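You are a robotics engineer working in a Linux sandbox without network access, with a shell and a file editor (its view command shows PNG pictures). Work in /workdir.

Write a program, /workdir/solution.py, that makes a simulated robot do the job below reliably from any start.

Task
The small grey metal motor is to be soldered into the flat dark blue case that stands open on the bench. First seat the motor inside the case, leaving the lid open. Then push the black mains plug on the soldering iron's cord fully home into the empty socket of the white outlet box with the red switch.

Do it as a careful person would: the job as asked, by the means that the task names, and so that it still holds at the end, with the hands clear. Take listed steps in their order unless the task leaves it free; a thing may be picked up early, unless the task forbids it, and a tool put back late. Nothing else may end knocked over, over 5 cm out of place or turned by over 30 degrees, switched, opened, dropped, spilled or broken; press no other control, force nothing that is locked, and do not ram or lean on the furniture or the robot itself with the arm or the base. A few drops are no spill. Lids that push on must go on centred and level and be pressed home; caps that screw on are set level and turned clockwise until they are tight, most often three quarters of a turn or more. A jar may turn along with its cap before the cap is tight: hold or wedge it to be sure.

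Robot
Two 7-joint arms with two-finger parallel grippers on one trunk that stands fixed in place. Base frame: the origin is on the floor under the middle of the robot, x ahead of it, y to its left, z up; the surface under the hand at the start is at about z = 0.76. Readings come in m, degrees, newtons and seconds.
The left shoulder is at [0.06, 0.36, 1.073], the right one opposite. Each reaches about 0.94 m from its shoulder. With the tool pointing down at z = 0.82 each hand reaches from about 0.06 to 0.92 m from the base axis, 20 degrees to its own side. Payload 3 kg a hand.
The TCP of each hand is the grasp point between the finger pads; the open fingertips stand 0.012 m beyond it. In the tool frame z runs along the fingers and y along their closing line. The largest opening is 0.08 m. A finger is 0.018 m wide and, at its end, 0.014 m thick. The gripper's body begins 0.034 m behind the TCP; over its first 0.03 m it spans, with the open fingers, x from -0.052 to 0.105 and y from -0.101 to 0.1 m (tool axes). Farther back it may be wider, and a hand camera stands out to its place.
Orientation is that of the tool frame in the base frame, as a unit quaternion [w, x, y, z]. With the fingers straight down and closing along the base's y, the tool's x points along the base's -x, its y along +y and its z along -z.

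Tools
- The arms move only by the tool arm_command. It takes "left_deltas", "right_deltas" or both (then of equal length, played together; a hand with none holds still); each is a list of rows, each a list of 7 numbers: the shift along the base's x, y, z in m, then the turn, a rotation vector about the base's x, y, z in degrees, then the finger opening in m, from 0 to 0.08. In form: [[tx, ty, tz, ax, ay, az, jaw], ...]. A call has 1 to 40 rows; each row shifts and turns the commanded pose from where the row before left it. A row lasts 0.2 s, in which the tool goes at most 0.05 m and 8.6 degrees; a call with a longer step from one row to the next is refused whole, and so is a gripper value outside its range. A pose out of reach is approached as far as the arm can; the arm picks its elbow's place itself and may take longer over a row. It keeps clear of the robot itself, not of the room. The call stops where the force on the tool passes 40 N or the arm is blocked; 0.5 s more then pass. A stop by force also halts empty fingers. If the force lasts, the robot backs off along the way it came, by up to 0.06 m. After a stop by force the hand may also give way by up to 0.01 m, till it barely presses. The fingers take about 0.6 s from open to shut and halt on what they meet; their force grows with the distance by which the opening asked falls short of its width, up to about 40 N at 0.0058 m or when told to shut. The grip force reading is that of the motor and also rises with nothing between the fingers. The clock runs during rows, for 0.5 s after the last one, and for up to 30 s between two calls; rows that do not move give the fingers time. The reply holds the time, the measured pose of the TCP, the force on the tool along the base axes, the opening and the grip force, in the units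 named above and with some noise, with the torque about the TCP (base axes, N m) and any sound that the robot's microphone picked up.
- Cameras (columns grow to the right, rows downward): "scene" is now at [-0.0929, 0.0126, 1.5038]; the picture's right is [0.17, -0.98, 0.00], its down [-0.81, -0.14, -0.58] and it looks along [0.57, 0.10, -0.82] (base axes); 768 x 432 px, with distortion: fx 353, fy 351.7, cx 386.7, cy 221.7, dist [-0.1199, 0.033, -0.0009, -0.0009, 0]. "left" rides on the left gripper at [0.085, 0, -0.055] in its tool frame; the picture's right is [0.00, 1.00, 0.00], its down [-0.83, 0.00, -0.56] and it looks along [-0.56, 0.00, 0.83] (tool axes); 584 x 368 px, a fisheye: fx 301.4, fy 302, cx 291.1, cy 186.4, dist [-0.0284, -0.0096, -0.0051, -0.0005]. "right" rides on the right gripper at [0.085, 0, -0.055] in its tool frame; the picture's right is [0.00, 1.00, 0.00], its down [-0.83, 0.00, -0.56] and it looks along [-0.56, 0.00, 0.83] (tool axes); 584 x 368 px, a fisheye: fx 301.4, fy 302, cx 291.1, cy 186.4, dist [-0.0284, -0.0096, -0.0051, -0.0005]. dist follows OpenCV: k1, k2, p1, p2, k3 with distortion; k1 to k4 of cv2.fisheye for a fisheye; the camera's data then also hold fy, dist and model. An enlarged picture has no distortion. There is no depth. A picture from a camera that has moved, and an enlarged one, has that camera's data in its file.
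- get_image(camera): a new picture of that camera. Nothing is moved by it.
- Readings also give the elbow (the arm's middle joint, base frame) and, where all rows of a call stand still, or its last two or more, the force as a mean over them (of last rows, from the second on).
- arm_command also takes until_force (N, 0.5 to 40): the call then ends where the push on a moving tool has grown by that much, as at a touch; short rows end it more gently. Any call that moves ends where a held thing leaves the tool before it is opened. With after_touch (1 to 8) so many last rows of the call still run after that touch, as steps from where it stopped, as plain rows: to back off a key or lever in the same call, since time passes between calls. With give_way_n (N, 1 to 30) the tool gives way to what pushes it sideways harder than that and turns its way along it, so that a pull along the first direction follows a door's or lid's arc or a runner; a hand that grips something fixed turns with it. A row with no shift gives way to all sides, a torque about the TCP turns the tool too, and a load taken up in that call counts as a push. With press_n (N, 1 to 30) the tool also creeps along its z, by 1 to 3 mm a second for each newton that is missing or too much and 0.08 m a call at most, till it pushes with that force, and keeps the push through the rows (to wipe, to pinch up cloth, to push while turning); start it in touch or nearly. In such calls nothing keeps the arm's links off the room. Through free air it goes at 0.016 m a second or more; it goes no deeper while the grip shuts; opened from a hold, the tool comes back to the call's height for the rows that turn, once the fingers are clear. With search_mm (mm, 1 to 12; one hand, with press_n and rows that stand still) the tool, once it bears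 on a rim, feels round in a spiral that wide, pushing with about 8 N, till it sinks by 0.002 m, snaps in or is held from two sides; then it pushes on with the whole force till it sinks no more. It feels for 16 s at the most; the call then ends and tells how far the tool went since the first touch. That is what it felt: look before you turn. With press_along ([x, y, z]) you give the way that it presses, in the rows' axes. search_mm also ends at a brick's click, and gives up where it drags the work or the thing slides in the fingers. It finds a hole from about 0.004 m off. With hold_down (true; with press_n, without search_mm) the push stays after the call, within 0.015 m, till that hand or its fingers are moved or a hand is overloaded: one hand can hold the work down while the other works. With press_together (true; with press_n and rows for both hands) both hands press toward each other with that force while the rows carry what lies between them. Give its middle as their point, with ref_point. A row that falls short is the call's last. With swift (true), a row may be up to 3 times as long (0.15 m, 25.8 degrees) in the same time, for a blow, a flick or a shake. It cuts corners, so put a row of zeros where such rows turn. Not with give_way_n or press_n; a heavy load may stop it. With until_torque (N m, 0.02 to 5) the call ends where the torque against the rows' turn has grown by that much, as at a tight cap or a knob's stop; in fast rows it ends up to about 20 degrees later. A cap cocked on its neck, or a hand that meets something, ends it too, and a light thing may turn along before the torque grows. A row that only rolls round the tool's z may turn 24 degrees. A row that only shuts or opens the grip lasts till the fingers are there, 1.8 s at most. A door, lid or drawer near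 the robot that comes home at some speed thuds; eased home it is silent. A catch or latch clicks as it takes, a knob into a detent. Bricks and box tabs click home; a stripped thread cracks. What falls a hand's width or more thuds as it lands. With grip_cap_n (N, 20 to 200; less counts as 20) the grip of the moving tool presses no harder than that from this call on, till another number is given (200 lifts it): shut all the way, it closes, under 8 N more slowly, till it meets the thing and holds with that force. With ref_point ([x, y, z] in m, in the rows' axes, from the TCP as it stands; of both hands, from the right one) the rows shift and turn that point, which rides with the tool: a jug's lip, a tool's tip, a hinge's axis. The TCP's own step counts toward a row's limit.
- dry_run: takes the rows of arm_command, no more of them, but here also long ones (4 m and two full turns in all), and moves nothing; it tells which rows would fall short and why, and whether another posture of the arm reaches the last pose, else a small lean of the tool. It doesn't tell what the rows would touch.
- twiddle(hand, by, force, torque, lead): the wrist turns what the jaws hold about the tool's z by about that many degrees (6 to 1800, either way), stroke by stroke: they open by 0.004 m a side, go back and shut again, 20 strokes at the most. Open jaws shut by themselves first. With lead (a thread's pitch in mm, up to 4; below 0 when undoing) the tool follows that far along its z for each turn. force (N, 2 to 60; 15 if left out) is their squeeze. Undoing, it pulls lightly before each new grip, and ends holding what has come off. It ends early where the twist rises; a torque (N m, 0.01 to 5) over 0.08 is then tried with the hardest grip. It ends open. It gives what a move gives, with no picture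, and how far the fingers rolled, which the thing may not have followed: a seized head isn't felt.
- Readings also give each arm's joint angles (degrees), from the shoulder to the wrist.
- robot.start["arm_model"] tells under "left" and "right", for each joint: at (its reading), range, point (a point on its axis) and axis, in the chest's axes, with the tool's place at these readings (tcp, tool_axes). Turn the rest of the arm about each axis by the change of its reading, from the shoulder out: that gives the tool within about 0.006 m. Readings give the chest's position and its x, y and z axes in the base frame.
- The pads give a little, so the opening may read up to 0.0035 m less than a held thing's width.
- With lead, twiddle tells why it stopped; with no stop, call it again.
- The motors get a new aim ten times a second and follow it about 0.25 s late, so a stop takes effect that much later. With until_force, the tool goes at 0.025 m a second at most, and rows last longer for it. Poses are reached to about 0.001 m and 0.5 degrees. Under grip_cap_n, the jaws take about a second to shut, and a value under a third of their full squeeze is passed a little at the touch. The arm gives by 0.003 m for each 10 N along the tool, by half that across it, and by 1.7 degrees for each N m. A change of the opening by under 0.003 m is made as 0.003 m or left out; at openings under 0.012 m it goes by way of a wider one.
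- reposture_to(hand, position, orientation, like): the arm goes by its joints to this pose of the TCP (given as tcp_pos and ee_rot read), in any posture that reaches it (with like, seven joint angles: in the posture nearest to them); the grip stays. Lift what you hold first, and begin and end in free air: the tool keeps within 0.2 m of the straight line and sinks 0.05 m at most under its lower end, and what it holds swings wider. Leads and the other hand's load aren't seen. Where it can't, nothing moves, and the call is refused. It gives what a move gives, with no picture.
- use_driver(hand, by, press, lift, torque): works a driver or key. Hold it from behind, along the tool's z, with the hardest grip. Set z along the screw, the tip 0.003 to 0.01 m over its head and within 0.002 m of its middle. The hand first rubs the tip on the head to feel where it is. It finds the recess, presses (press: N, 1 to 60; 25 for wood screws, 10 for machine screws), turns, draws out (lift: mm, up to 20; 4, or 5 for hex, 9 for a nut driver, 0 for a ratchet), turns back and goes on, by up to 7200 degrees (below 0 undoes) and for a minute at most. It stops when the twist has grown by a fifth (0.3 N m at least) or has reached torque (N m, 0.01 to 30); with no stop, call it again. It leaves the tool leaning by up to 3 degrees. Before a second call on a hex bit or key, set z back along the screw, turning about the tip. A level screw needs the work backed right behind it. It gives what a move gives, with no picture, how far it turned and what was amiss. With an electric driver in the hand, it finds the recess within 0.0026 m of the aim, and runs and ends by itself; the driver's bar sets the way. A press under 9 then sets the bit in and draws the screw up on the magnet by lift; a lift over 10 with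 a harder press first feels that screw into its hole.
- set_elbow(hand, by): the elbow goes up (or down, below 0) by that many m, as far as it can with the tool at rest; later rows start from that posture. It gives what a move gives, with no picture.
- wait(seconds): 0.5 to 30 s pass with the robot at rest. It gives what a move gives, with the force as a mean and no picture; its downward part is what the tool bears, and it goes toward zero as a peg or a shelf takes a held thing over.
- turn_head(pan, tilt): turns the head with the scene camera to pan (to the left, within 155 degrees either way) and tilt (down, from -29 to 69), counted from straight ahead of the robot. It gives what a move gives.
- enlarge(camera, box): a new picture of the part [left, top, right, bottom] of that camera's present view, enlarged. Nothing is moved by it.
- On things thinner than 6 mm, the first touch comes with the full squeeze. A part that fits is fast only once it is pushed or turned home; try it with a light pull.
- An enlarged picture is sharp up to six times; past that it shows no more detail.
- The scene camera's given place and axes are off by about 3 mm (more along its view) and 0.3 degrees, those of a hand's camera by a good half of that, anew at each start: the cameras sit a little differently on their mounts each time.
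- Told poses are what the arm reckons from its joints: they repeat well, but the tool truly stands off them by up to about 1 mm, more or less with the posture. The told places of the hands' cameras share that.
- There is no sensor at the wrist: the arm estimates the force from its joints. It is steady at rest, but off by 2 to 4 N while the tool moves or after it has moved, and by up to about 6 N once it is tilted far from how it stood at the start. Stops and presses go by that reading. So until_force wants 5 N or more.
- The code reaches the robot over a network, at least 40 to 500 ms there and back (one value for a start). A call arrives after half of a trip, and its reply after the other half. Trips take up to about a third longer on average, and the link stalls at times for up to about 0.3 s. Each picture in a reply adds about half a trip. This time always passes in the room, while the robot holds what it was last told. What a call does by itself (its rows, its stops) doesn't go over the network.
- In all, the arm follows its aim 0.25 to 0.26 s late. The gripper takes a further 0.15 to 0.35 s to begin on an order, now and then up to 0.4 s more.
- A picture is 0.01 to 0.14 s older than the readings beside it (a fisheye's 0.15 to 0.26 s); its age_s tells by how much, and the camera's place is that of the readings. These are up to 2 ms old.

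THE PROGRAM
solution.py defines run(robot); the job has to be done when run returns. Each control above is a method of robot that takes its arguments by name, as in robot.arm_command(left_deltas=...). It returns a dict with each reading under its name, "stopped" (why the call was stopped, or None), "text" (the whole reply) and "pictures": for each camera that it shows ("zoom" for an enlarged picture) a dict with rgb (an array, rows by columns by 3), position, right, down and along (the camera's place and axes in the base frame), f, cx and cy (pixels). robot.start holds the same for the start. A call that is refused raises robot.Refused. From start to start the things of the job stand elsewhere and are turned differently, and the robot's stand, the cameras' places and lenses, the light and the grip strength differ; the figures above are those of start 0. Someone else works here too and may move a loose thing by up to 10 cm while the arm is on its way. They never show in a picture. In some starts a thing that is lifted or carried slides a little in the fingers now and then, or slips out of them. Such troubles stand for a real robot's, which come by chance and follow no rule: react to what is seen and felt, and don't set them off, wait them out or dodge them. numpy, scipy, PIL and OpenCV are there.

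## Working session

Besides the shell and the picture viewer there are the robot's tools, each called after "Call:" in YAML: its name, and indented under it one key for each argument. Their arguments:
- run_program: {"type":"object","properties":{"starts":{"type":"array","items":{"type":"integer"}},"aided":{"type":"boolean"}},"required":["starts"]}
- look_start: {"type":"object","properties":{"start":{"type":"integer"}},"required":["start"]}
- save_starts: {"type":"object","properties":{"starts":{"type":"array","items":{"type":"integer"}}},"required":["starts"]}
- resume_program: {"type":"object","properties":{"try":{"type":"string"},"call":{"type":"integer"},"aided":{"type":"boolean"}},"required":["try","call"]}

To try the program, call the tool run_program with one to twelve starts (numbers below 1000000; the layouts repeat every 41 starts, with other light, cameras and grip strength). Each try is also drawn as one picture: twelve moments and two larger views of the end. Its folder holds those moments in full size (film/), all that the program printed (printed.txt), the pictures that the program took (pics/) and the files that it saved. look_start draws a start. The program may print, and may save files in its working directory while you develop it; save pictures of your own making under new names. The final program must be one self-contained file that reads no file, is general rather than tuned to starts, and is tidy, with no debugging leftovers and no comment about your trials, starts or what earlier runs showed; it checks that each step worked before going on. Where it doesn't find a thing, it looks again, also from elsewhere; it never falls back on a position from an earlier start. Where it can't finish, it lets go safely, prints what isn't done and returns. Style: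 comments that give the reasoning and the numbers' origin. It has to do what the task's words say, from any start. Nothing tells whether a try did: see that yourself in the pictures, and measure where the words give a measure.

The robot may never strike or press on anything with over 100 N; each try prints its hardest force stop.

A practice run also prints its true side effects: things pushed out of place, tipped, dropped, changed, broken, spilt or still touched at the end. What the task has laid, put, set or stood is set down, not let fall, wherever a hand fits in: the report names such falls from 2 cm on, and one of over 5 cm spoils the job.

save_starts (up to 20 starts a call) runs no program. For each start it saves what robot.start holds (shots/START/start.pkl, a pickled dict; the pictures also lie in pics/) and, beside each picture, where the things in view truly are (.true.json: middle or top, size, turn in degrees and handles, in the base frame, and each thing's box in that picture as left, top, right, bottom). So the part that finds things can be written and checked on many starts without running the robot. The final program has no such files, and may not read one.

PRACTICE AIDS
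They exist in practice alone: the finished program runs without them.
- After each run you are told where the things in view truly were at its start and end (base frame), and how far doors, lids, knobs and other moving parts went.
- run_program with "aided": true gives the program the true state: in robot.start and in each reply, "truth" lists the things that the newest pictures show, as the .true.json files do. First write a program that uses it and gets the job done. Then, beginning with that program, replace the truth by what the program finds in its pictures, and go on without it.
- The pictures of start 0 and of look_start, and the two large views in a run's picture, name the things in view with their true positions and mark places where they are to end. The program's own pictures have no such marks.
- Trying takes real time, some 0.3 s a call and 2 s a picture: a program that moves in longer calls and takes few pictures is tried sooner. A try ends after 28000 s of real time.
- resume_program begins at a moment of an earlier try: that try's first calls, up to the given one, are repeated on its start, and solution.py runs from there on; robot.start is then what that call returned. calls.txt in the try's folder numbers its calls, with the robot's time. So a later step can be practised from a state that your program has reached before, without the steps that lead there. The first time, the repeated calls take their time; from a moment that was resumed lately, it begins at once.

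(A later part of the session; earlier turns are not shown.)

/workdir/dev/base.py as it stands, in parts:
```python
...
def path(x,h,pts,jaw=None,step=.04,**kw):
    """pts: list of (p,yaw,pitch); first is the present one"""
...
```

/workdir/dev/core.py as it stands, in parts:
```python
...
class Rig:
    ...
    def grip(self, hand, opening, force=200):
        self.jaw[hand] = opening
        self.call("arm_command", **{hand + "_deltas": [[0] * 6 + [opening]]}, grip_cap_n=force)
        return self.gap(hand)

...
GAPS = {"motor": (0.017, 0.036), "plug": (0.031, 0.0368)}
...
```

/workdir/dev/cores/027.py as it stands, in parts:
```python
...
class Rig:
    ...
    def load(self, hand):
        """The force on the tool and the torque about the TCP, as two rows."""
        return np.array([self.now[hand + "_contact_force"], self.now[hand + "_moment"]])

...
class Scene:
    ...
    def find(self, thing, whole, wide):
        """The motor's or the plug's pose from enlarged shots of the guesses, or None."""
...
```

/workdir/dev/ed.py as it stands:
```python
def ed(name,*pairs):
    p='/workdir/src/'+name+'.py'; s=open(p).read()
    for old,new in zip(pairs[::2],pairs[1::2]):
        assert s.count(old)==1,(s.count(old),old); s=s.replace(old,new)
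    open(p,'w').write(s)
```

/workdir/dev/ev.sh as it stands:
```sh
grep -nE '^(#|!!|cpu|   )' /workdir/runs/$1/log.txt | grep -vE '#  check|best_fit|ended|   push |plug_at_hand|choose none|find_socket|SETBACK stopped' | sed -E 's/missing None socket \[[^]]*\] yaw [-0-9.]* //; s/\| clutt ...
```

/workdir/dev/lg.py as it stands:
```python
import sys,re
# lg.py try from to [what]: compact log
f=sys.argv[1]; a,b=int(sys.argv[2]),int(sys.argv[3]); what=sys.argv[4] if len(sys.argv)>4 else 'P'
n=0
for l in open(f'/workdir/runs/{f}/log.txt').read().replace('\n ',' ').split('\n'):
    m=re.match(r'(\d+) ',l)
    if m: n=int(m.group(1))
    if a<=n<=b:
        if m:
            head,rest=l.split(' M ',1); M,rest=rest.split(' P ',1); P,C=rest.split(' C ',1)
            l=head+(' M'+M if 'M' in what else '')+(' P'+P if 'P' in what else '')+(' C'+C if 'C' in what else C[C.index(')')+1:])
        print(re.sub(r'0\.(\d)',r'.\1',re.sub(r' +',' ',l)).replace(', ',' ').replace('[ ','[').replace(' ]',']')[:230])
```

```bash
cd /workdir && cat > dev/slips.py <<'E'
import glob,re,pickle,sys
import numpy as np
for d in sorted(glob.glob('runs/*/rec.pkl')):
    name=d.split('/')[1]
    if name<'010': continue
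    f=open(d,'rb'); recs=[]
    while True:
        try: recs.append(pickle.load(f))
        except Exception: break
    T={}
    for i,(c,kw,r) in enumerate(recs):
        if isinstance(r,str): continue
        prev=dict(T)
        for t in r.get('truth',[]) or []: T[t['name']]=t
        if r.get('stopped') and 'held thing' in r['stopped']:
            h='left' if 'left_deltas' in kw else 'right'
            tcp=np.array(r[h+'_tcp_pos'])
            def b(T,n): 
                t=T.get(n); return t and (t['centre'],t.get('tilt'))
            # which thing
            pm=prev.get('small motor'); pp=prev.get('soldering iron plug')
            who='motor' if pm and np.linalg.norm(np.array(pm['centre'])-np.array(recs[i-1][2].get(h+'_tcp_pos',[0,0,0]) if not isinstance(recs[i-1][2],str) else [0,0,0]))<0.04 else 'plug'
            n='small motor' if who=='motor' else 'soldering iron plug'
            T2=dict(T); outs=[]
            for j in range(i+1,min(i+6,len(recs))):
                if isinstance(recs[j][2],str): continue
                for t in recs[j][2].get('truth',[]) or []: T2[t['name']]=t
            print(name,i,who,'tcp',tcp.round(3),r['stopped'][11:18],len(kw[h+'_deltas']),'then',b(T,n),'later',b(T2,n))
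E
python3 dev/slips.py | grep motor; python3 dev/slips.py | grep -c plug; sed -n 1,60p src/e_job.py
```

```text
019_start4 70 motor tcp [0.726 0.224 0.862] row 6 ( 6 then ([0.702, 0.259, 0.771], 147) later ([0.702, 0.259, 0.771], 147)
019_start7 36 motor tcp [0.604 0.239 0.866] row 6 ( 6 then ([0.569, 0.236, 0.773], 140) later ([0.539, 0.269, 0.772], 18)
020_start13 39 motor tcp [0.366 0.091 0.894] row 7 ( 33 then ([0.328, 0.07, 0.771], 17) later ([0.328, 0.07, 0.771], 17)
020_start14 41 motor tcp [0.373 0.114 0.831] row 4 ( 6 then ([0.369, 0.113, 0.771], 15) later ([0.369, 0.113, 0.771], 15)
020_start14 76 motor tcp [0.372 0.109 0.894] row 5 ( 21 then ([0.423, 0.139, 0.771], 3) later ([0.423, 0.139, 0.771], 3)
021_start17 39 motor tcp [0.5   0.062 0.894] row 8 ( 18 then ([0.481, 0.063, 0.771], 153) later ([0.486, 0.06, 0.771], 174)
022_start21 38 motor tcp [0.706 0.11  0.844] row 5 ( 6 then ([0.677, 0.074, 0.772], 141) later ([0.676, 0.074, 0.772], 134)
022_start28 39 motor tcp [0.399 0.073 0.894] row 11  24 then ([0.328, 0.039, 0.771], 157) later ([0.328, 0.039, 0.771], 157)
022_start28 70 motor tcp [0.327 0.038 0.843] row 5 ( 6 then ([0.324, 0.025, 0.771], 162) later ([0.324, 0.024, 0.771], 160)
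022_start28 103 motor tcp [0.331 0.025 0.894] row 5 ( 33 then ([0.382, 0.075, 0.771], 10) later ([0.382, 0.075, 0.771], 10)
024_start21 38 motor tcp [0.706 0.108 0.842] row 5 ( 6 then ([0.677, 0.081, 0.77], 137) later ([0.677, 0.081, 0.77], 137)
024_start55 68 motor tcp [0.501 0.02  0.894] row 11  22 then ([0.419, 0.007, 0.771], 140) later ([0.418, 0.007, 0.771], 135)
024_start55 99 motor tcp [ 0.412 -0.     0.831] row 4 ( 6 then ([0.422, -0.012, 0.771], 126) later ([0.428, -0.017, 0.771], 87)
024_start56 39 motor tcp [0.383 0.191 0.895] row 10  38 then ([0.365, 0.229, 0.771], 29) later ([0.365, 0.229, 0.771], 29)
024_start69 68 motor tcp [0.269 0.208 0.869] row 6 ( 6 then ([0.234, 0.156, 0.771], 42) later ([0.234, 0.156, 0.771], 42)
025_start21 38 motor tcp [0.706 0.103 0.826] row 4 ( 6 then ([0.679, 0.08, 0.771], 177) later ([0.701, 0.093, 0.771], 40)
025_start21 70 motor tcp [0.714 0.117 0.847] row 6 ( 6 then ([0.673, 0.097, 0.77], 165) later ([0.673, 0.097, 0.77], 165)
025_start21 123 motor tcp [0.645 0.106 0.856] row 5 ( 6 then ([0.69, 0.102, 0.771], 114) later ([0.69, 0.102, 0.771], 113)
025_start69 39 motor tcp [0.407 0.049 0.894] row 10  21 then ([0.287, 0.03, 0.767], 90) later ([0.293, -0.003, 0.739], 90)
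026_start41 43 motor tcp [ 0.437 -0.032  0.819] row 8 ( 17 then ([0.413, -0.045, 0.771], 108) later ([0.415, -0.046, 0.771], 116)
026_start42 39 motor tcp [0.328 0.07  0.818] row 4 ( 14 then ([0.308, 0.091, 0.771], 70) later ([0.305, 0.1, 0.771], 123)
027_start52 38 motor tcp [ 0.375 -0.012  0.807] row 3 ( 3 then ([0.373, -0.015, 0.771], 14) later ([0.373, -0.015, 0.771], 14)
027_start52 71 motor tcp [0.526 0.067 0.818] row 11  16 then ([0.513, 0.039, 0.771], 92) later ([0.526, 0.038, 0.771], 160)
027_start57 39 motor tcp [0.461 0.011 0.894] row 13  40 then ([0.425, 0.028, 0.771], 23) later ([0.425, 0.028, 0.771], 23)
027_start59 39 motor tcp [ 0.309 -0.005  0.819] row 2 ( 22 then ([0.313, -0.04, 0.771], 37) later ([0.315, -0.041, 0.771], 50)
027_start61 47 motor tcp [0.442 0.145 0.829] row 25  31 then ([0.416, 0.158, 0.764], 90) later ([0.405, 0.12, 0.74], 90)
027_start63 39 motor tcp [0.35  0.205 0.819] row 4 ( 22 then ([0.348, 0.192, 0.771], 17) later ([0.348, 0.192, 0.771], 17)
027_start63 75 motor tcp [0.444 0.08  0.818] row 10  21 then ([0.446, 0.092, 0.771], 149) later ([0.458, 0.089, 0.771], 85)
9
# ---------------------------------------------------------------- planning

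# A leg is a route, the boxes that travel along it, and the room it must have.
# A plan's first leg leads over the thing, its second down to it and up again.
# One that only moves the thing aside tells at what pitch to let it go.
Leg = namedtuple("Leg", "route boxes least")
Plan = namedtuple("Plan", "cost hand opening legs grasp aside", defaults=[None])
OutletWay = namedtuple("OutletWay", "waiting arc before route")
CLOSE, CLEAR = 0.002, 0.010     # least room next to a thing, and on the way
BRUSHING = -0.005               # the model of the wrist is about that much too large
HOVER = BENCH + 0.15            # the fingertips then pass 4 cm over the lid
CARRY = BENCH + 0.13            # lower, as a thing may slip out
SKIM = BENCH + 0.055            # for the motor, which would bounce far; over all but the lid
PITCHES = (-30, -20, -10, 0, 15, 30, 45)        # further back, the camera meets the bench
MOTOR_AHEAD = 0.004             # pads off the motor's middle: more room at the lid

# A box in the tool frame round each thing, however it is held, and the gaps that
# the fingers may read on it: its widths, less the 3.5 mm that the pads give.
LOADS = {"motor": np.array([[(-0.022, 0.022), (-0.012, 0.012), (-0.010, 0.020)]]),
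         "plug": np.array([[(-0.035, 0.035), (-0.018, 0.018), (-0.015, 0.040)]])}
GAPS = {"motor": (0.017, 0.036), "plug": (0.031, 0.0368)}


def windings(pose, hand):
    """The pose with each count of whole turns that the wrist, helped by the
    arm, might manage; the model has the last word."""
    for turns in range(-2, 3):
        heading = wrap(pose[3]) + 360 * turns
        if -110 < heading * SIDE[hand] < 310:
            yield np.r_[pose[:3], heading, pose[4:]]


def apart(pose, goal):
    """How far two poses differ, 5 degrees counting as 0.01 m."""
    return np.linalg.norm((pose - goal) * [1, 1, 1, 0.002, 0.002, 0.002])


def tightness(room):
    """The cost of passing close by: nothing from 15 mm on, 1 at a touch."""
    return max(0.0, 1 - room / 0.015)


def way_out(pose, boxes, obstacles, case):
    """The best of a few ways out of a grasp: its room, and two shifts from the
    pose. The first keeps the thing between the fingers until they are past it.
    Leaning away from the lid is preferred near it, as that keeps the cord off it."""
    lid, (_, across, along) = lid_skin(case), tool_axes(pose).T
    away = pose[:3] - lid[np.linalg.norm(lid - pose[:3], axis=1).argmin()]
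    ways = [UP, -along, unit(UP + 0.45 * unit(away * [1, 1, 0]))]
    if np.linalg.norm(away) < 0.08:
        ways.reverse()
    choices = []
    for rank, way in enumerate(ways):
        free = 0.03 * unit(way - (way @ across) * across)
        shifts = [0 * free, free / 2, free, free + 0.02 * way, free + 0.04 * way, free + 0.06 * way]
        room = min(hand_room(shifted(pose, shift), boxes, obstacles) for shift in shifts)
        choices.append((min(room, 0.015) - 0.001 * rank, room, free, shifts[-1]))
    return max(choices, key=lambda choice: choice[0])[1:]
```

```bash
cd /workdir && cat src/c_rig.py
```

```text
# --------------------------------------------------------------- the robot

class Rig:
    """The robot's controls in terms of poses and routes."""

    def __init__(self, robot):
        self.robot = robot
        self.now = robot.start
        chest = np.array(robot.start["chest position"])
        self.models = {h: ArmModel(robot.start["arm_model"][h], chest, side) for h, side in SIDE.items()}
        self.heading = {h: 180.0 * side for h, side in SIDE.items()}
        self.jaw = dict.fromkeys(SIDE, 0.08)
        self.aim = {h: self.pose(h) for h in SIDE}       # the commanded poses
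        self.snapped = False

    def call(self, control, **arguments):
        try:
            reply = getattr(self.robot, control)(**arguments)
        except self.robot.Refused as refusal:
            raise Setback(f"{control} was refused: {refusal}") from None
        if "left_tcp_pos" in reply:
            self.now = reply
        self.snapped |= "snap" in reply["text"]
        return reply

    def pose(self, hand):
        """The measured pose, its heading counted on through whole turns."""
        w, x, y, z = self.now[hand + "_ee_rot"]
        axes = Rot.from_quat([x, y, z, w]).as_matrix()
        pose = pose_of(self.now[hand + "_tcp_pos"] + PAD * axes[:, 2], axes)
        pose[3] = self.heading[hand] + wrap(pose[3] - self.heading[hand])
        return pose

    def joints(self, hand):
        return np.array(self.now[hand + "_joint angles"])

    def load(self, hand):
        """The force on the tool and the torque about the TCP, as two rows."""
        return np.array([self.now[hand + "_contact_force"], self.now[hand + "_moment"]])

    def gap(self, hand):
        return self.now[hand + "_finger_gap"]

    def rows(self, hand, poses):
        axes = tool_axes(poses)
        turns = np.degrees(Rot.from_matrix(axes[1:] @ axes[:-1].swapaxes(1, 2)).as_rotvec())
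        return np.c_[np.diff(tool_point(poses), axis=0), turns, np.full(len(turns), self.jaw[hand])].tolist()

    def move(self, hand, route, speed=0.2, touch=None):
        """Follow the route from the measured pose, which also takes out what the
        last move fell short. With touch (N), stop at a contact and say so. A row
        lasts 0.2 s and may turn 8.6 degrees; a call takes 40 of them."""
        route = [self.pose(hand), *route]
        poses = np.r_[[route[0]], sample(route, 0.2 * speed, min(7.0, 60 * speed))]
        for first in range(0, len(poses) - 1, 40):
            part = poses[first:first + 41]
            limit = {"until_force": touch} if touch else {}
            reply = self.call("arm_command", **{hand + "_deltas": self.rows(hand, part)}, **limit)
            self.heading[hand] = (part[:, 3].min() + part[:, 3].max()) / 2
            reached = self.pose(hand)
            self.heading[hand], self.aim[hand] = reached[3], reached
            if touch and "as much as was asked" in (reply["stopped"] or ""):
                return True
            if reply["stopped"]:
                raise Setback(reply["stopped"])
            if np.linalg.norm((reached - part[-1]) * [1, 1, 1, 0.003, 0.003, 0.003]) > 0.02:
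                raise Setback("the hand fell short of its goal")
        return False

    def settle(self, hand, pose):
        """Go to the pose, and correct until it is met within half a millimetre."""
        for _ in range(3):
            self.move(hand, [pose, pose], speed=0.04)
            if np.linalg.norm((self.pose(hand) - pose)[:3]) < 0.0005:
                break

    def nudge(self, hand, change):
        """Change the commanded pose slowly, in contact, and wait for the force."""
        goal = self.aim[hand] + change
        poses = np.r_[[self.aim[hand]], sample([self.aim[hand], goal], 0.003, 1.0), [goal, goal]]
        reply = self.call("arm_command", **{hand + "_deltas": self.rows(hand, poses)})
        self.aim[hand] = self.pose(hand) if reply["stopped"] else goal

    def unload(self, hand):
        """Take the commanded pose back to where the hand is. A hand that lets
        go while it presses would leap onto what lies under it."""
        for _ in range(3):
            give = self.pose(hand) - self.aim[hand]
            if np.linalg.norm(give[:3]) < 0.0015:
                break
            self.nudge(hand, give)

    def grip(self, hand, opening, force=200):
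        self.jaw[hand] = opening
        self.call("arm_command", **{hand + "_deltas": [[0] * 6 + [opening]]}, grip_cap_n=force)
        return self.gap(hand)

    def swing(self, hand, pose):
        """Go to a pose by the joints, which also unwinds the arm."""
        x, y, z, w = Rot.from_matrix(tool_axes(pose)).as_quat()
        self.call("reposture_to", hand=hand, position=tool_point(pose).tolist(), orientation=[w, x, y, z],
                  like=self.models[hand].posture(pose).tolist())
        self.heading[hand], self.aim[hand] = pose[3], pose

    def can_follow(self, hand, route):
        """The robot's own word on a route; it also knows where its body is."""
        route = [self.pose(hand), *route]
        poses = np.r_[[route[0]], sample(route, 0.3, 45)]
        reply = self.call("dry_run", **{hand + "_deltas": self.rows(hand, poses)[:40]})
        return "would fall short" not in reply["text"]

    def picture(self, camera):
        return self.call("get_image", camera=camera)["pictures"][camera]
```

```bash
cd /workdir && cat > /tmp/q.py <<'E'
import pickle,sys
def load(n):
    f=open(f'/workdir/runs/{n}/rec.pkl','rb'); recs=[]
    while True:
        try: recs.append(pickle.load(f))
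        except Exception: break
    return recs
for n,a,b in (('027_start61',45,50),('025_start69',37,42)):
    recs=load(n)
    for i in range(a,b):
        c,kw,r=recs[i]
        print(n,i,c,list(r['pictures']),r.get('clock'),[t for t in r.get('truth',[]) if t['name']=='small motor'])
    print(recs[47 if '61' in n else 39][2]['text'][:400])
E
python3 /tmp/q.py | cut -c1-420; cat /tmp/v.py; python3 dev/lg.py 025_start69 30 42 M
```

```text
027_start61 45 arm_command [] 63.1 [{'name': 'small motor', 'centre': [0.293, 0.101, 0.771], 'size': [0.034, 0.021, 0.021], 'yaw': -143.0, 'tilt': 1, 'foot_top_z': [0.76, 0.781]}]
027_start61 46 arm_command [] 64.4 [{'name': 'small motor', 'centre': [0.293, 0.1, 0.8], 'size': [0.034, 0.021, 0.021], 'yaw': -143.0, 'tilt': 1, 'foot_top_z': [0.789, 0.81]}]
027_start61 47 arm_command [] 70.2 [{'name': 'small motor', 'centre': [0.416, 0.158, 0.764], 'size': [0.034, 0.021, 0.021], 'yaw': -43.0, 'tilt': 90, 'foot_top_z': [0.747, 0.781]}]
027_start61 48 arm_command [] 71.6 [{'name': 'small motor', 'centre': [0.416, 0.153, 0.739], 'size': [0.034, 0.021, 0.021], 'yaw': -129.0, 'tilt': 90, 'foot_top_z': [0.722, 0.756]}]
027_start61 49 arm_command [] 73.0 [{'name': 'small motor', 'centre': [0.414, 0.146, 0.739], 'size': [0.034, 0.021, 0.021], 'yaw': -96.0, 'tilt': 90, 'foot_top_z': [0.722, 0.756]}]
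clock: 70.2
left_tcp_pos: [0.4416, 0.145, 0.8293]
left_ee_rot: [0.068, 0.74, 0.665, -0.076]
left_contact_force: [-1.3, 0.6, 0.4]
left_moment: [-0.16, -0.01, -0.05]
left_finger_gap: 0.0
left_gripper_force: 25.3
left_joint angles: [-105.8, -15.1, 138.9, 147.3, 54.0, 25.2, -111.8]
left_elbow: [0.1511, 0.238, 1.362]
right_tcp_pos: [0.3597, -0.5606, 1.0841]
right_ee_rot: [0.145, -0.533, 0.829, 0.091]
r
025_start69 37 arm_command [] 48.3 [{'name': 'small motor', 'centre': [0.364, 0.172, 0.771], 'size': [0.034, 0.021, 0.021], 'yaw': 78.0, 'tilt': 0, 'foot_top_z': [0.76, 0.781]}]
025_start69 38 arm_command [] 50.1 [{'name': 'small motor', 'centre': [0.363, 0.172, 0.86], 'size': [0.034, 0.021, 0.021], 'yaw': 78.0, 'tilt': 5, 'foot_top_z': [0.848, 0.871]}]
025_start69 39 arm_command [] 52.7 [{'name': 'small motor', 'centre': [0.287, 0.03, 0.767], 'size': [0.034, 0.021, 0.021], 'yaw': 61.0, 'tilt': 90, 'foot_top_z': [0.75, 0.784]}]
025_start69 40 arm_command [] 53.9 [{'name': 'small motor', 'centre': [0.288, 0.027, 0.741], 'size': [0.034, 0.021, 0.021], 'yaw': -47.0, 'tilt': 90, 'foot_top_z': [0.724, 0.758]}]
025_start69 41 arm_command [] 55.1 [{'name': 'small motor', 'centre': [0.289, 0.022, 0.741], 'size': [0.034, 0.021, 0.021], 'yaw': 136.0, 'tilt': 90, 'foot_top_z': [0.724, 0.758]}]
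clock: 52.7
left_tcp_pos: [0.4073, 0.0492, 0.8938]
left_ee_rot: [0.051, -0.343, 0.938, 0.02]
left_contact_force: [-1.2, 1.4, -0.3]
left_moment: [-0.25, -0.18, -0.07]
left_finger_gap: 0.0
left_gripper_force: 25.0
left_joint angles: [-62.2, -13.9, 107.7, 144.1, 13.1, 32.0, 75.1]
left_elbow: [0.083, 0.2351, 1.3739]
right_tcp_pos: [0.3586, -0.5617, 1.0832]
right_ee_rot: [0.147, -0.531, 0.829, 0.094]
r
import sys; sys.path.insert(0,'/workdir/dev')
from replay import *
R=records(sys.argv[1]); ims=[]
for n in map(int,sys.argv[2:]):
    p=list(unpack(R[n][2])['pictures'].values())[0]
    ims.append(cv2.resize(p['rgb'][...,::-1],(440,330)))
while len(ims)%3: ims.append(ims[0]*0)
cv2.imwrite('/tmp/a.png',np.vstack([np.hstack(ims[i:i+3]) for i in range(0,len(ims),3)]))
33 43.6 l [.3619 .1648 .8646] [258. -20. -.4] [-.2 -.1 -2.3] .04 M([.363 .173 .77] 79.0 0) 95.0 
34 45.2 l [.3615 .1643 .8043] [2.586e+02 -1.980e+01 2.000e-01] [.4 1. -.2] .04 M([.363 .173 .77] 79.0 0) 95.0 
# check motor match 1.00 seen .088 shift 3.4 known-err [.6 -.8 .6] yaw -.8 tilt -0/0
# check case match .00 seen .000 shift .0 known-err [-1.8 .3] yaw .2 lid 96.6/95.0
36 47.1 l [.3622 .1649 .7751] [2.581e+02 -1.980e+01 1.000e-01] [.6 .7 -1.6] .04 M([.363 .173 .77] 79.0 0) 95.0 
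37 48.3 l [.3622 .1648 .7752] [2.581e+02 -1.980e+01 1.000e-01] [.6 .6 -1.3] .0198 M([.364 .172 .771] 78.0 0) 95.0 
38 5.1 l [.3619 .1643 .8647] [258.1 -2.3 0.] [1.3 2.2 -.9] .0195 M([.363 .172 .86] 78.0 5) 95.0 
39 52.7 l [.4076 .0495 .8898] [2.202e+02 -6.300e+00 -1.000e-01] [-1.2 1.4 -.3] .0 M([.287 .03 .767] 61.0 90) 95.0 stopped in row 10 (left hand): the held 
!! 39 arm_command ['heard: thud' 'stopped in row 10 (left hand): the held thing left the tool; the commanded pose is now the measured one']
# seat_motor [] SETBACK stopped in row 10 (left hand): the held thing left the tool; the commanded pose is now the measured one
40 53.9 l [.4076 .0495 .8898] [2.202e+02 -6.300e+00 -1.000e-01] [-1.2 1.2 .8] .0 M([.288 .027 .741] -47.0 90) 95.0 
41 55.1 l [.4076 .0495 .8898] [2.202e+02 -6.300e+00 -1.000e-01] [-1.1 1.1 .8] .013 M([.289 .022 .741] 136.0 90) 95.0 
```

```bash
cd /workdir && python3 dev/lg.py 027_start51 30 62 MC | cut -c1-250 | head -50
```

```text
33 49.7 l [.5917 .1853 .8637] [97.6 -1.2 .1] [-1.1 -.3 1.4] .0459 M([.591 .185 .77] -171.0 0) C([.653 .002 .768] -83.0) 95.0 
34 51.4 l [.5921 .1855 .803] [97.8 -1.1 -.3] [-.5 .2 .2] .0459 M([.591 .185 .77] -171.0 0) C([.653 .002 .768] -83.0) 95.0 
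# check motor match .88 seen .106 shift 1.5 known-err [.8 .3 .9] yaw -1.1 tilt 3/0
# check case match .85 seen .108 shift 3.0 known-err [1.1 -.2] yaw -.1 lid 96.1/95.0
36 53.8 l [.592 .185 .7741] [98.1 -1.1 .1] [-.2 .5 .9] .0459 M([.591 .185 .77] -171.0 0) C([.653 .002 .768] -83.0) 95.0 
37 55.7 l [.592 .1853 .7737] [98. -1.1 .1] [-.9 .8 .4] .033 M([.591 .185 .771] -171.0 0) C([.653 .002 .768] -83.0) 95.0 
38 57.6 l [.5914 .1855 .8635] [98. -1.1 .1] [.2 1.1 -.4] .033 M([.591 .186 .859] -172.0 1) C([.653 .002 .768] -83.0) 95.0 
39 65.4 l [.6596 -.048 .8905] [2.768e+02 -9.800e+00 -1.000e-01] [-.4 -.8 -.3] .0249 M([.663 -.048 .875] 7.0 1) C([.653 .002 .768] -83.0) 95.0 
# check case match .60 seen .576 shift 2.2 known-err [1.1 -.2] yaw -.1 lid 96.1/95.0
41 67.9 l [.6575 -.0221 .8053] [276.7 -1.2 0.] [.2 .5 1.1] .0249 M([.661 -.022 .789] 7.0 1) C([.653 .002 .768] -83.0) 95.0 
# check case match .77 seen .276 shift 2.9 known-err [1.1 -.2] yaw -.1 lid 96.1/95.0
43 7.5 l [.6559 -.0146 .7885] [276.7 -1.2 0.] [.6 -.5 2.2] .0246 M([.659 -.015 .774] 7.0 3) C([.653 .002 .768] -83.0) 95.0 stopped in row 7 (left hand): the force 
# seat_motor [] SETBACK the motor didn't come down on the case's floor
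44 71.8 l [.656 -.0147 .7885] [276.7 -1.2 0.] [.5 -.7 1.8] .0246 M([.66 -.015 .774] 7.0 3) C([.653 .002 .768] -83.0) 95.0 
# choose left -3.01 .0 False [277. -10.] aside None .2s
46 78.5 l [.4764 -.0453 .8196] [2.772e+02 -1.010e+01 -2.000e-01] [-1.2 -.5 1.5] .0249 M([.48 -.045 .803] 7.0 2) C([.653 .002 .768] -83.0) 95.0 
47 81.5 l [.4761 -.0445 .7866] [277.2 -1.2 -.3] [-.5 -.4 1.2] .0249 M([.48 -.044 .771] 7.0 1) C([.653 .002 .768] -83.0) 95.0 stopped in row 11 (left hand): the force
48 82.7 l [.4761 -.0446 .7866] [277.2 -1.2 -.3] [-.6 -.2 1.5] .0378 M([.479 -.042 .771] 7.0 11) C([.653 .002 .768] -83.0) 95.0 
49 85.2 l [.476 -.045 .9101] [277.2 -1.1 -.3] [-.2 -.7 .3] .0378 M([.479 -.042 .771] 7.0 11) C([.653 .002 .768] -83.0) 95.0 
# set_down ended 1.5s
51 93.0 l [.6057 .2492 1.051] [450. -0. .5] [-.3 -1.2 -.8] .0801 M([.479 -.042 .771] 7.0 11) C([.653 .002 .768] -83.0) 95.0 
53 97.2 r [.6051 -.1703 1.0499] [-9.1 .1 -.2] [-.1 1.2 -.2] .0801 M([.479 -.042 .771] 7.0 11) C([.653 .002 .768] -83.0) 95.0 
# best_fit case at [.654 .002 276.948] match .78 seen 1.566 n3 err [1.1 -.3] yaw -.1 lid 96.2/95.0 1.8s
# best_fit plug at [.609 .13 .791] match .91 seen .384 n3 err [1.1 -.3 .1] yaw .5 tilt -0,0/0 1.3s
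# best_fit motor at [.477 -.043 .77] match .89 seen .310 n3 err [2.3 -.7 -.8] yaw .6 tilt -0/11 .3s
# survey missing None socket [-.5 -.1 .0] yaw .2 | M [2.3 -.7 -.8] yaw .6 tilt -0/11 | P [1.1 -.3 .1] yaw .5 tilt -0,0/0 | clutter 5054 cord 2252 4.4s
# survey ended 4.4s
```

```bash
cd /workdir && grep -n "" runs/027_start59/log.txt | awk '{print}' | python3 -c "
import sys,re
prev=None
for l in sys.stdin:
    m=re.search(r'\) (\d+\.\d) ',l[l.find(' C '):]) if ' C ' in l else None
    if m and m.group(1)!=prev:
        prev=m.group(1); print(re.sub(' +',' ',l)[:230].strip())
"; bash dev/ev.sh 027_start59
```

```text
1:2 4.2 r [ 0.3597 -0.5601 1.0811] [-115. -20.1 0.2] [-0.7 0.7 0.3] 0.0802 M ([0.309, -0.006, 0.77], -107.0, 0) P ([0.636, 0.186, 0.781], 78.0, 1) C ([0.665, 0.032, 0.768], -177.0) 95.0
82:111 176.9 l [0.8165 0.0418 0.8893] [ 0.1 31.2 -0.1] [-1.9 0.4 0.4] 0.0338 M ([0.657, 0.033, 0.774], -177.0, 45) P ([0.825, 0.042, 0.879], -89.0, 12) C ([0.665, 0.032, 0.768], -177.0) 93.1
84:114 182.8 r [ 0.9099 -0.2229 0.989 ] [-54.9 -0.1 29.5] [-0.5 -0.1 -0.2] 0.0798 M ([0.657, 0.033, 0.774], -177.0, 45) P ([0.824, 0.042, 0.88], -89.0, 12) C ([0.665, 0.032, 0.768], -177.0) 93.0
85:115 184.8 l [0.8167 0.0422 0.8452] [ 0.1 30.6 -0.1] [-3.2 0.3 -0.1] 0.0338 M ([0.657, 0.033, 0.774], -177.0, 45) P ([0.824, 0.043, 0.835], -89.0, 11) C ([0.665, 0.032, 0.768], -177.0) 79.7
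95:129 199.9 l [0.8198 0.0428 0.8493] [-0.5 32.8 0. ] [-1.1 -0.5 -1.1] 0.0338 M ([0.657, 0.033, 0.774], -177.0, 45) P ([0.825, 0.042, 0.837], -91.0, 3) C ([0.665, 0.032, 0.768], -177.0) 79.6
133:168 263.8 l [0.6997 0.0356 0.8528] [ 3.1 0.3 -0. ] [-1.7 -0.8 1.1] 0.0 M ([0.657, 0.033, 0.775], -177.0, 45) P ([0.885, 0.04, 0.804], -90.0, 0) C ([0.665, 0.032, 0.768], -177.0) 94.1
9:# survey | M [-2.5, 1.2, -0.2] yaw -0.2 tilt 0/0 | P [-1.7, 2.2, 0.3] yaw 0.4 tilt -2,-1/1 
13:# choose right 0.75 0.04 [-107.  -20.] [-177.  -20.] aside None 0.6s
17:# choose right 0.63 0.04 [-107.  -20.] [-177.  -20.] aside None 0.5s
26:!! 39 ['stopped in row 2 (right hand): the held thing left the tool
37:# survey | M [-3.0, 1.3, -0.9] yaw -0.3 tilt -0/50 | P [-1.8, 2.5, 0.7] yaw 0.5 tilt -3,-1/1 
41:# choose right 0.77 0.04 [-118.  -20.] [-177.  -20.] aside None 1.3s
45:# choose right 0.62 0.04 [-118.  -20.] [-177.  -20.] aside None 0.5s
66:# survey | M [-1.4, 2.1, 1.4] yaw 5.0 tilt -6/45 | P [-1.9, 2.2, 0.5] yaw 0.5 tilt -3,-1/1 
70:# choose left 0.73 0.05 [168.  19.] [ 0. 31.] aside None 0.5s
74:# choose left 0.61 0.05 [168.  19.] [ 0. 31.] aside None 0.4s
87:# held_plug tips [-2.7, -4.2, 31.2] pitch 20.0
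97:# held_plug tips [-9.3, -3.2, 29.8] pitch 29.4
103:   enter 0.0 0.00
118:   pushed 1.0
127:# survey | M [-0.9, 2.6, 1.5] yaw 4.6 tilt -6/45 | P [-0.8, 1.8, -0.1] yaw 0.3 tilt -0,1/0 
131:# choose left 0.67 0.0 False [3. 0.] aside None 0.0s
143:# survey | M [-0.9, 2.3, 0.5] yaw 4.4 tilt -5/45 | P [-0.9, 1.7, -0.1] yaw 0.2 tilt -0,0/0 
145:cpu 38
```

```bash
cd /workdir && python3 - <<'E'
import sys; sys.path.insert(0,'/workdir/dev')
from ed import ed
ed('e_job','''GAPS = {"motor": (0.017, 0.036), "plug": (0.031, 0.0368)}
''','''GAPS = {"motor": (0.017, 0.036), "plug": (0.031, 0.0368)}
# The plug gets the full grip; the round motor the lightest, as hard pads would shoot it out if it slid.
GRIPS = {"motor": 20, "plug": 200}
''')
ed('f_steps','rig.grip(hand, 0.0) < GAPS[thing][1]','rig.grip(hand, 0.0, GRIPS[thing]) < GAPS[thing][1]')
E
bash dev/build.sh && cp dev/core.py dev/cores/028.py; cat dev/build.sh; awk 'length>120' src/*.py
```

```text
 1755 11219 92740 solution.py
cd /workdir
cat src/a_head.py src/b_fit.py src/c_rig.py src/d_scene.py src/e_job.py src/f_steps.py > dev/core.py
if [ "$1" = final ]; then grep -v 'self\.note(' dev/core.py | python3 -c "
import sys
s=sys.stdin.read().replace('\n    def note(self, *a):\n        pass\n','')
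sys.stdout.write(s+open('src/g_run.py').read())" > solution.py
else cat dev/core.py dev/logwrap.py > solution.py; fi
python3 -m py_compile solution.py && wc solution.py
```

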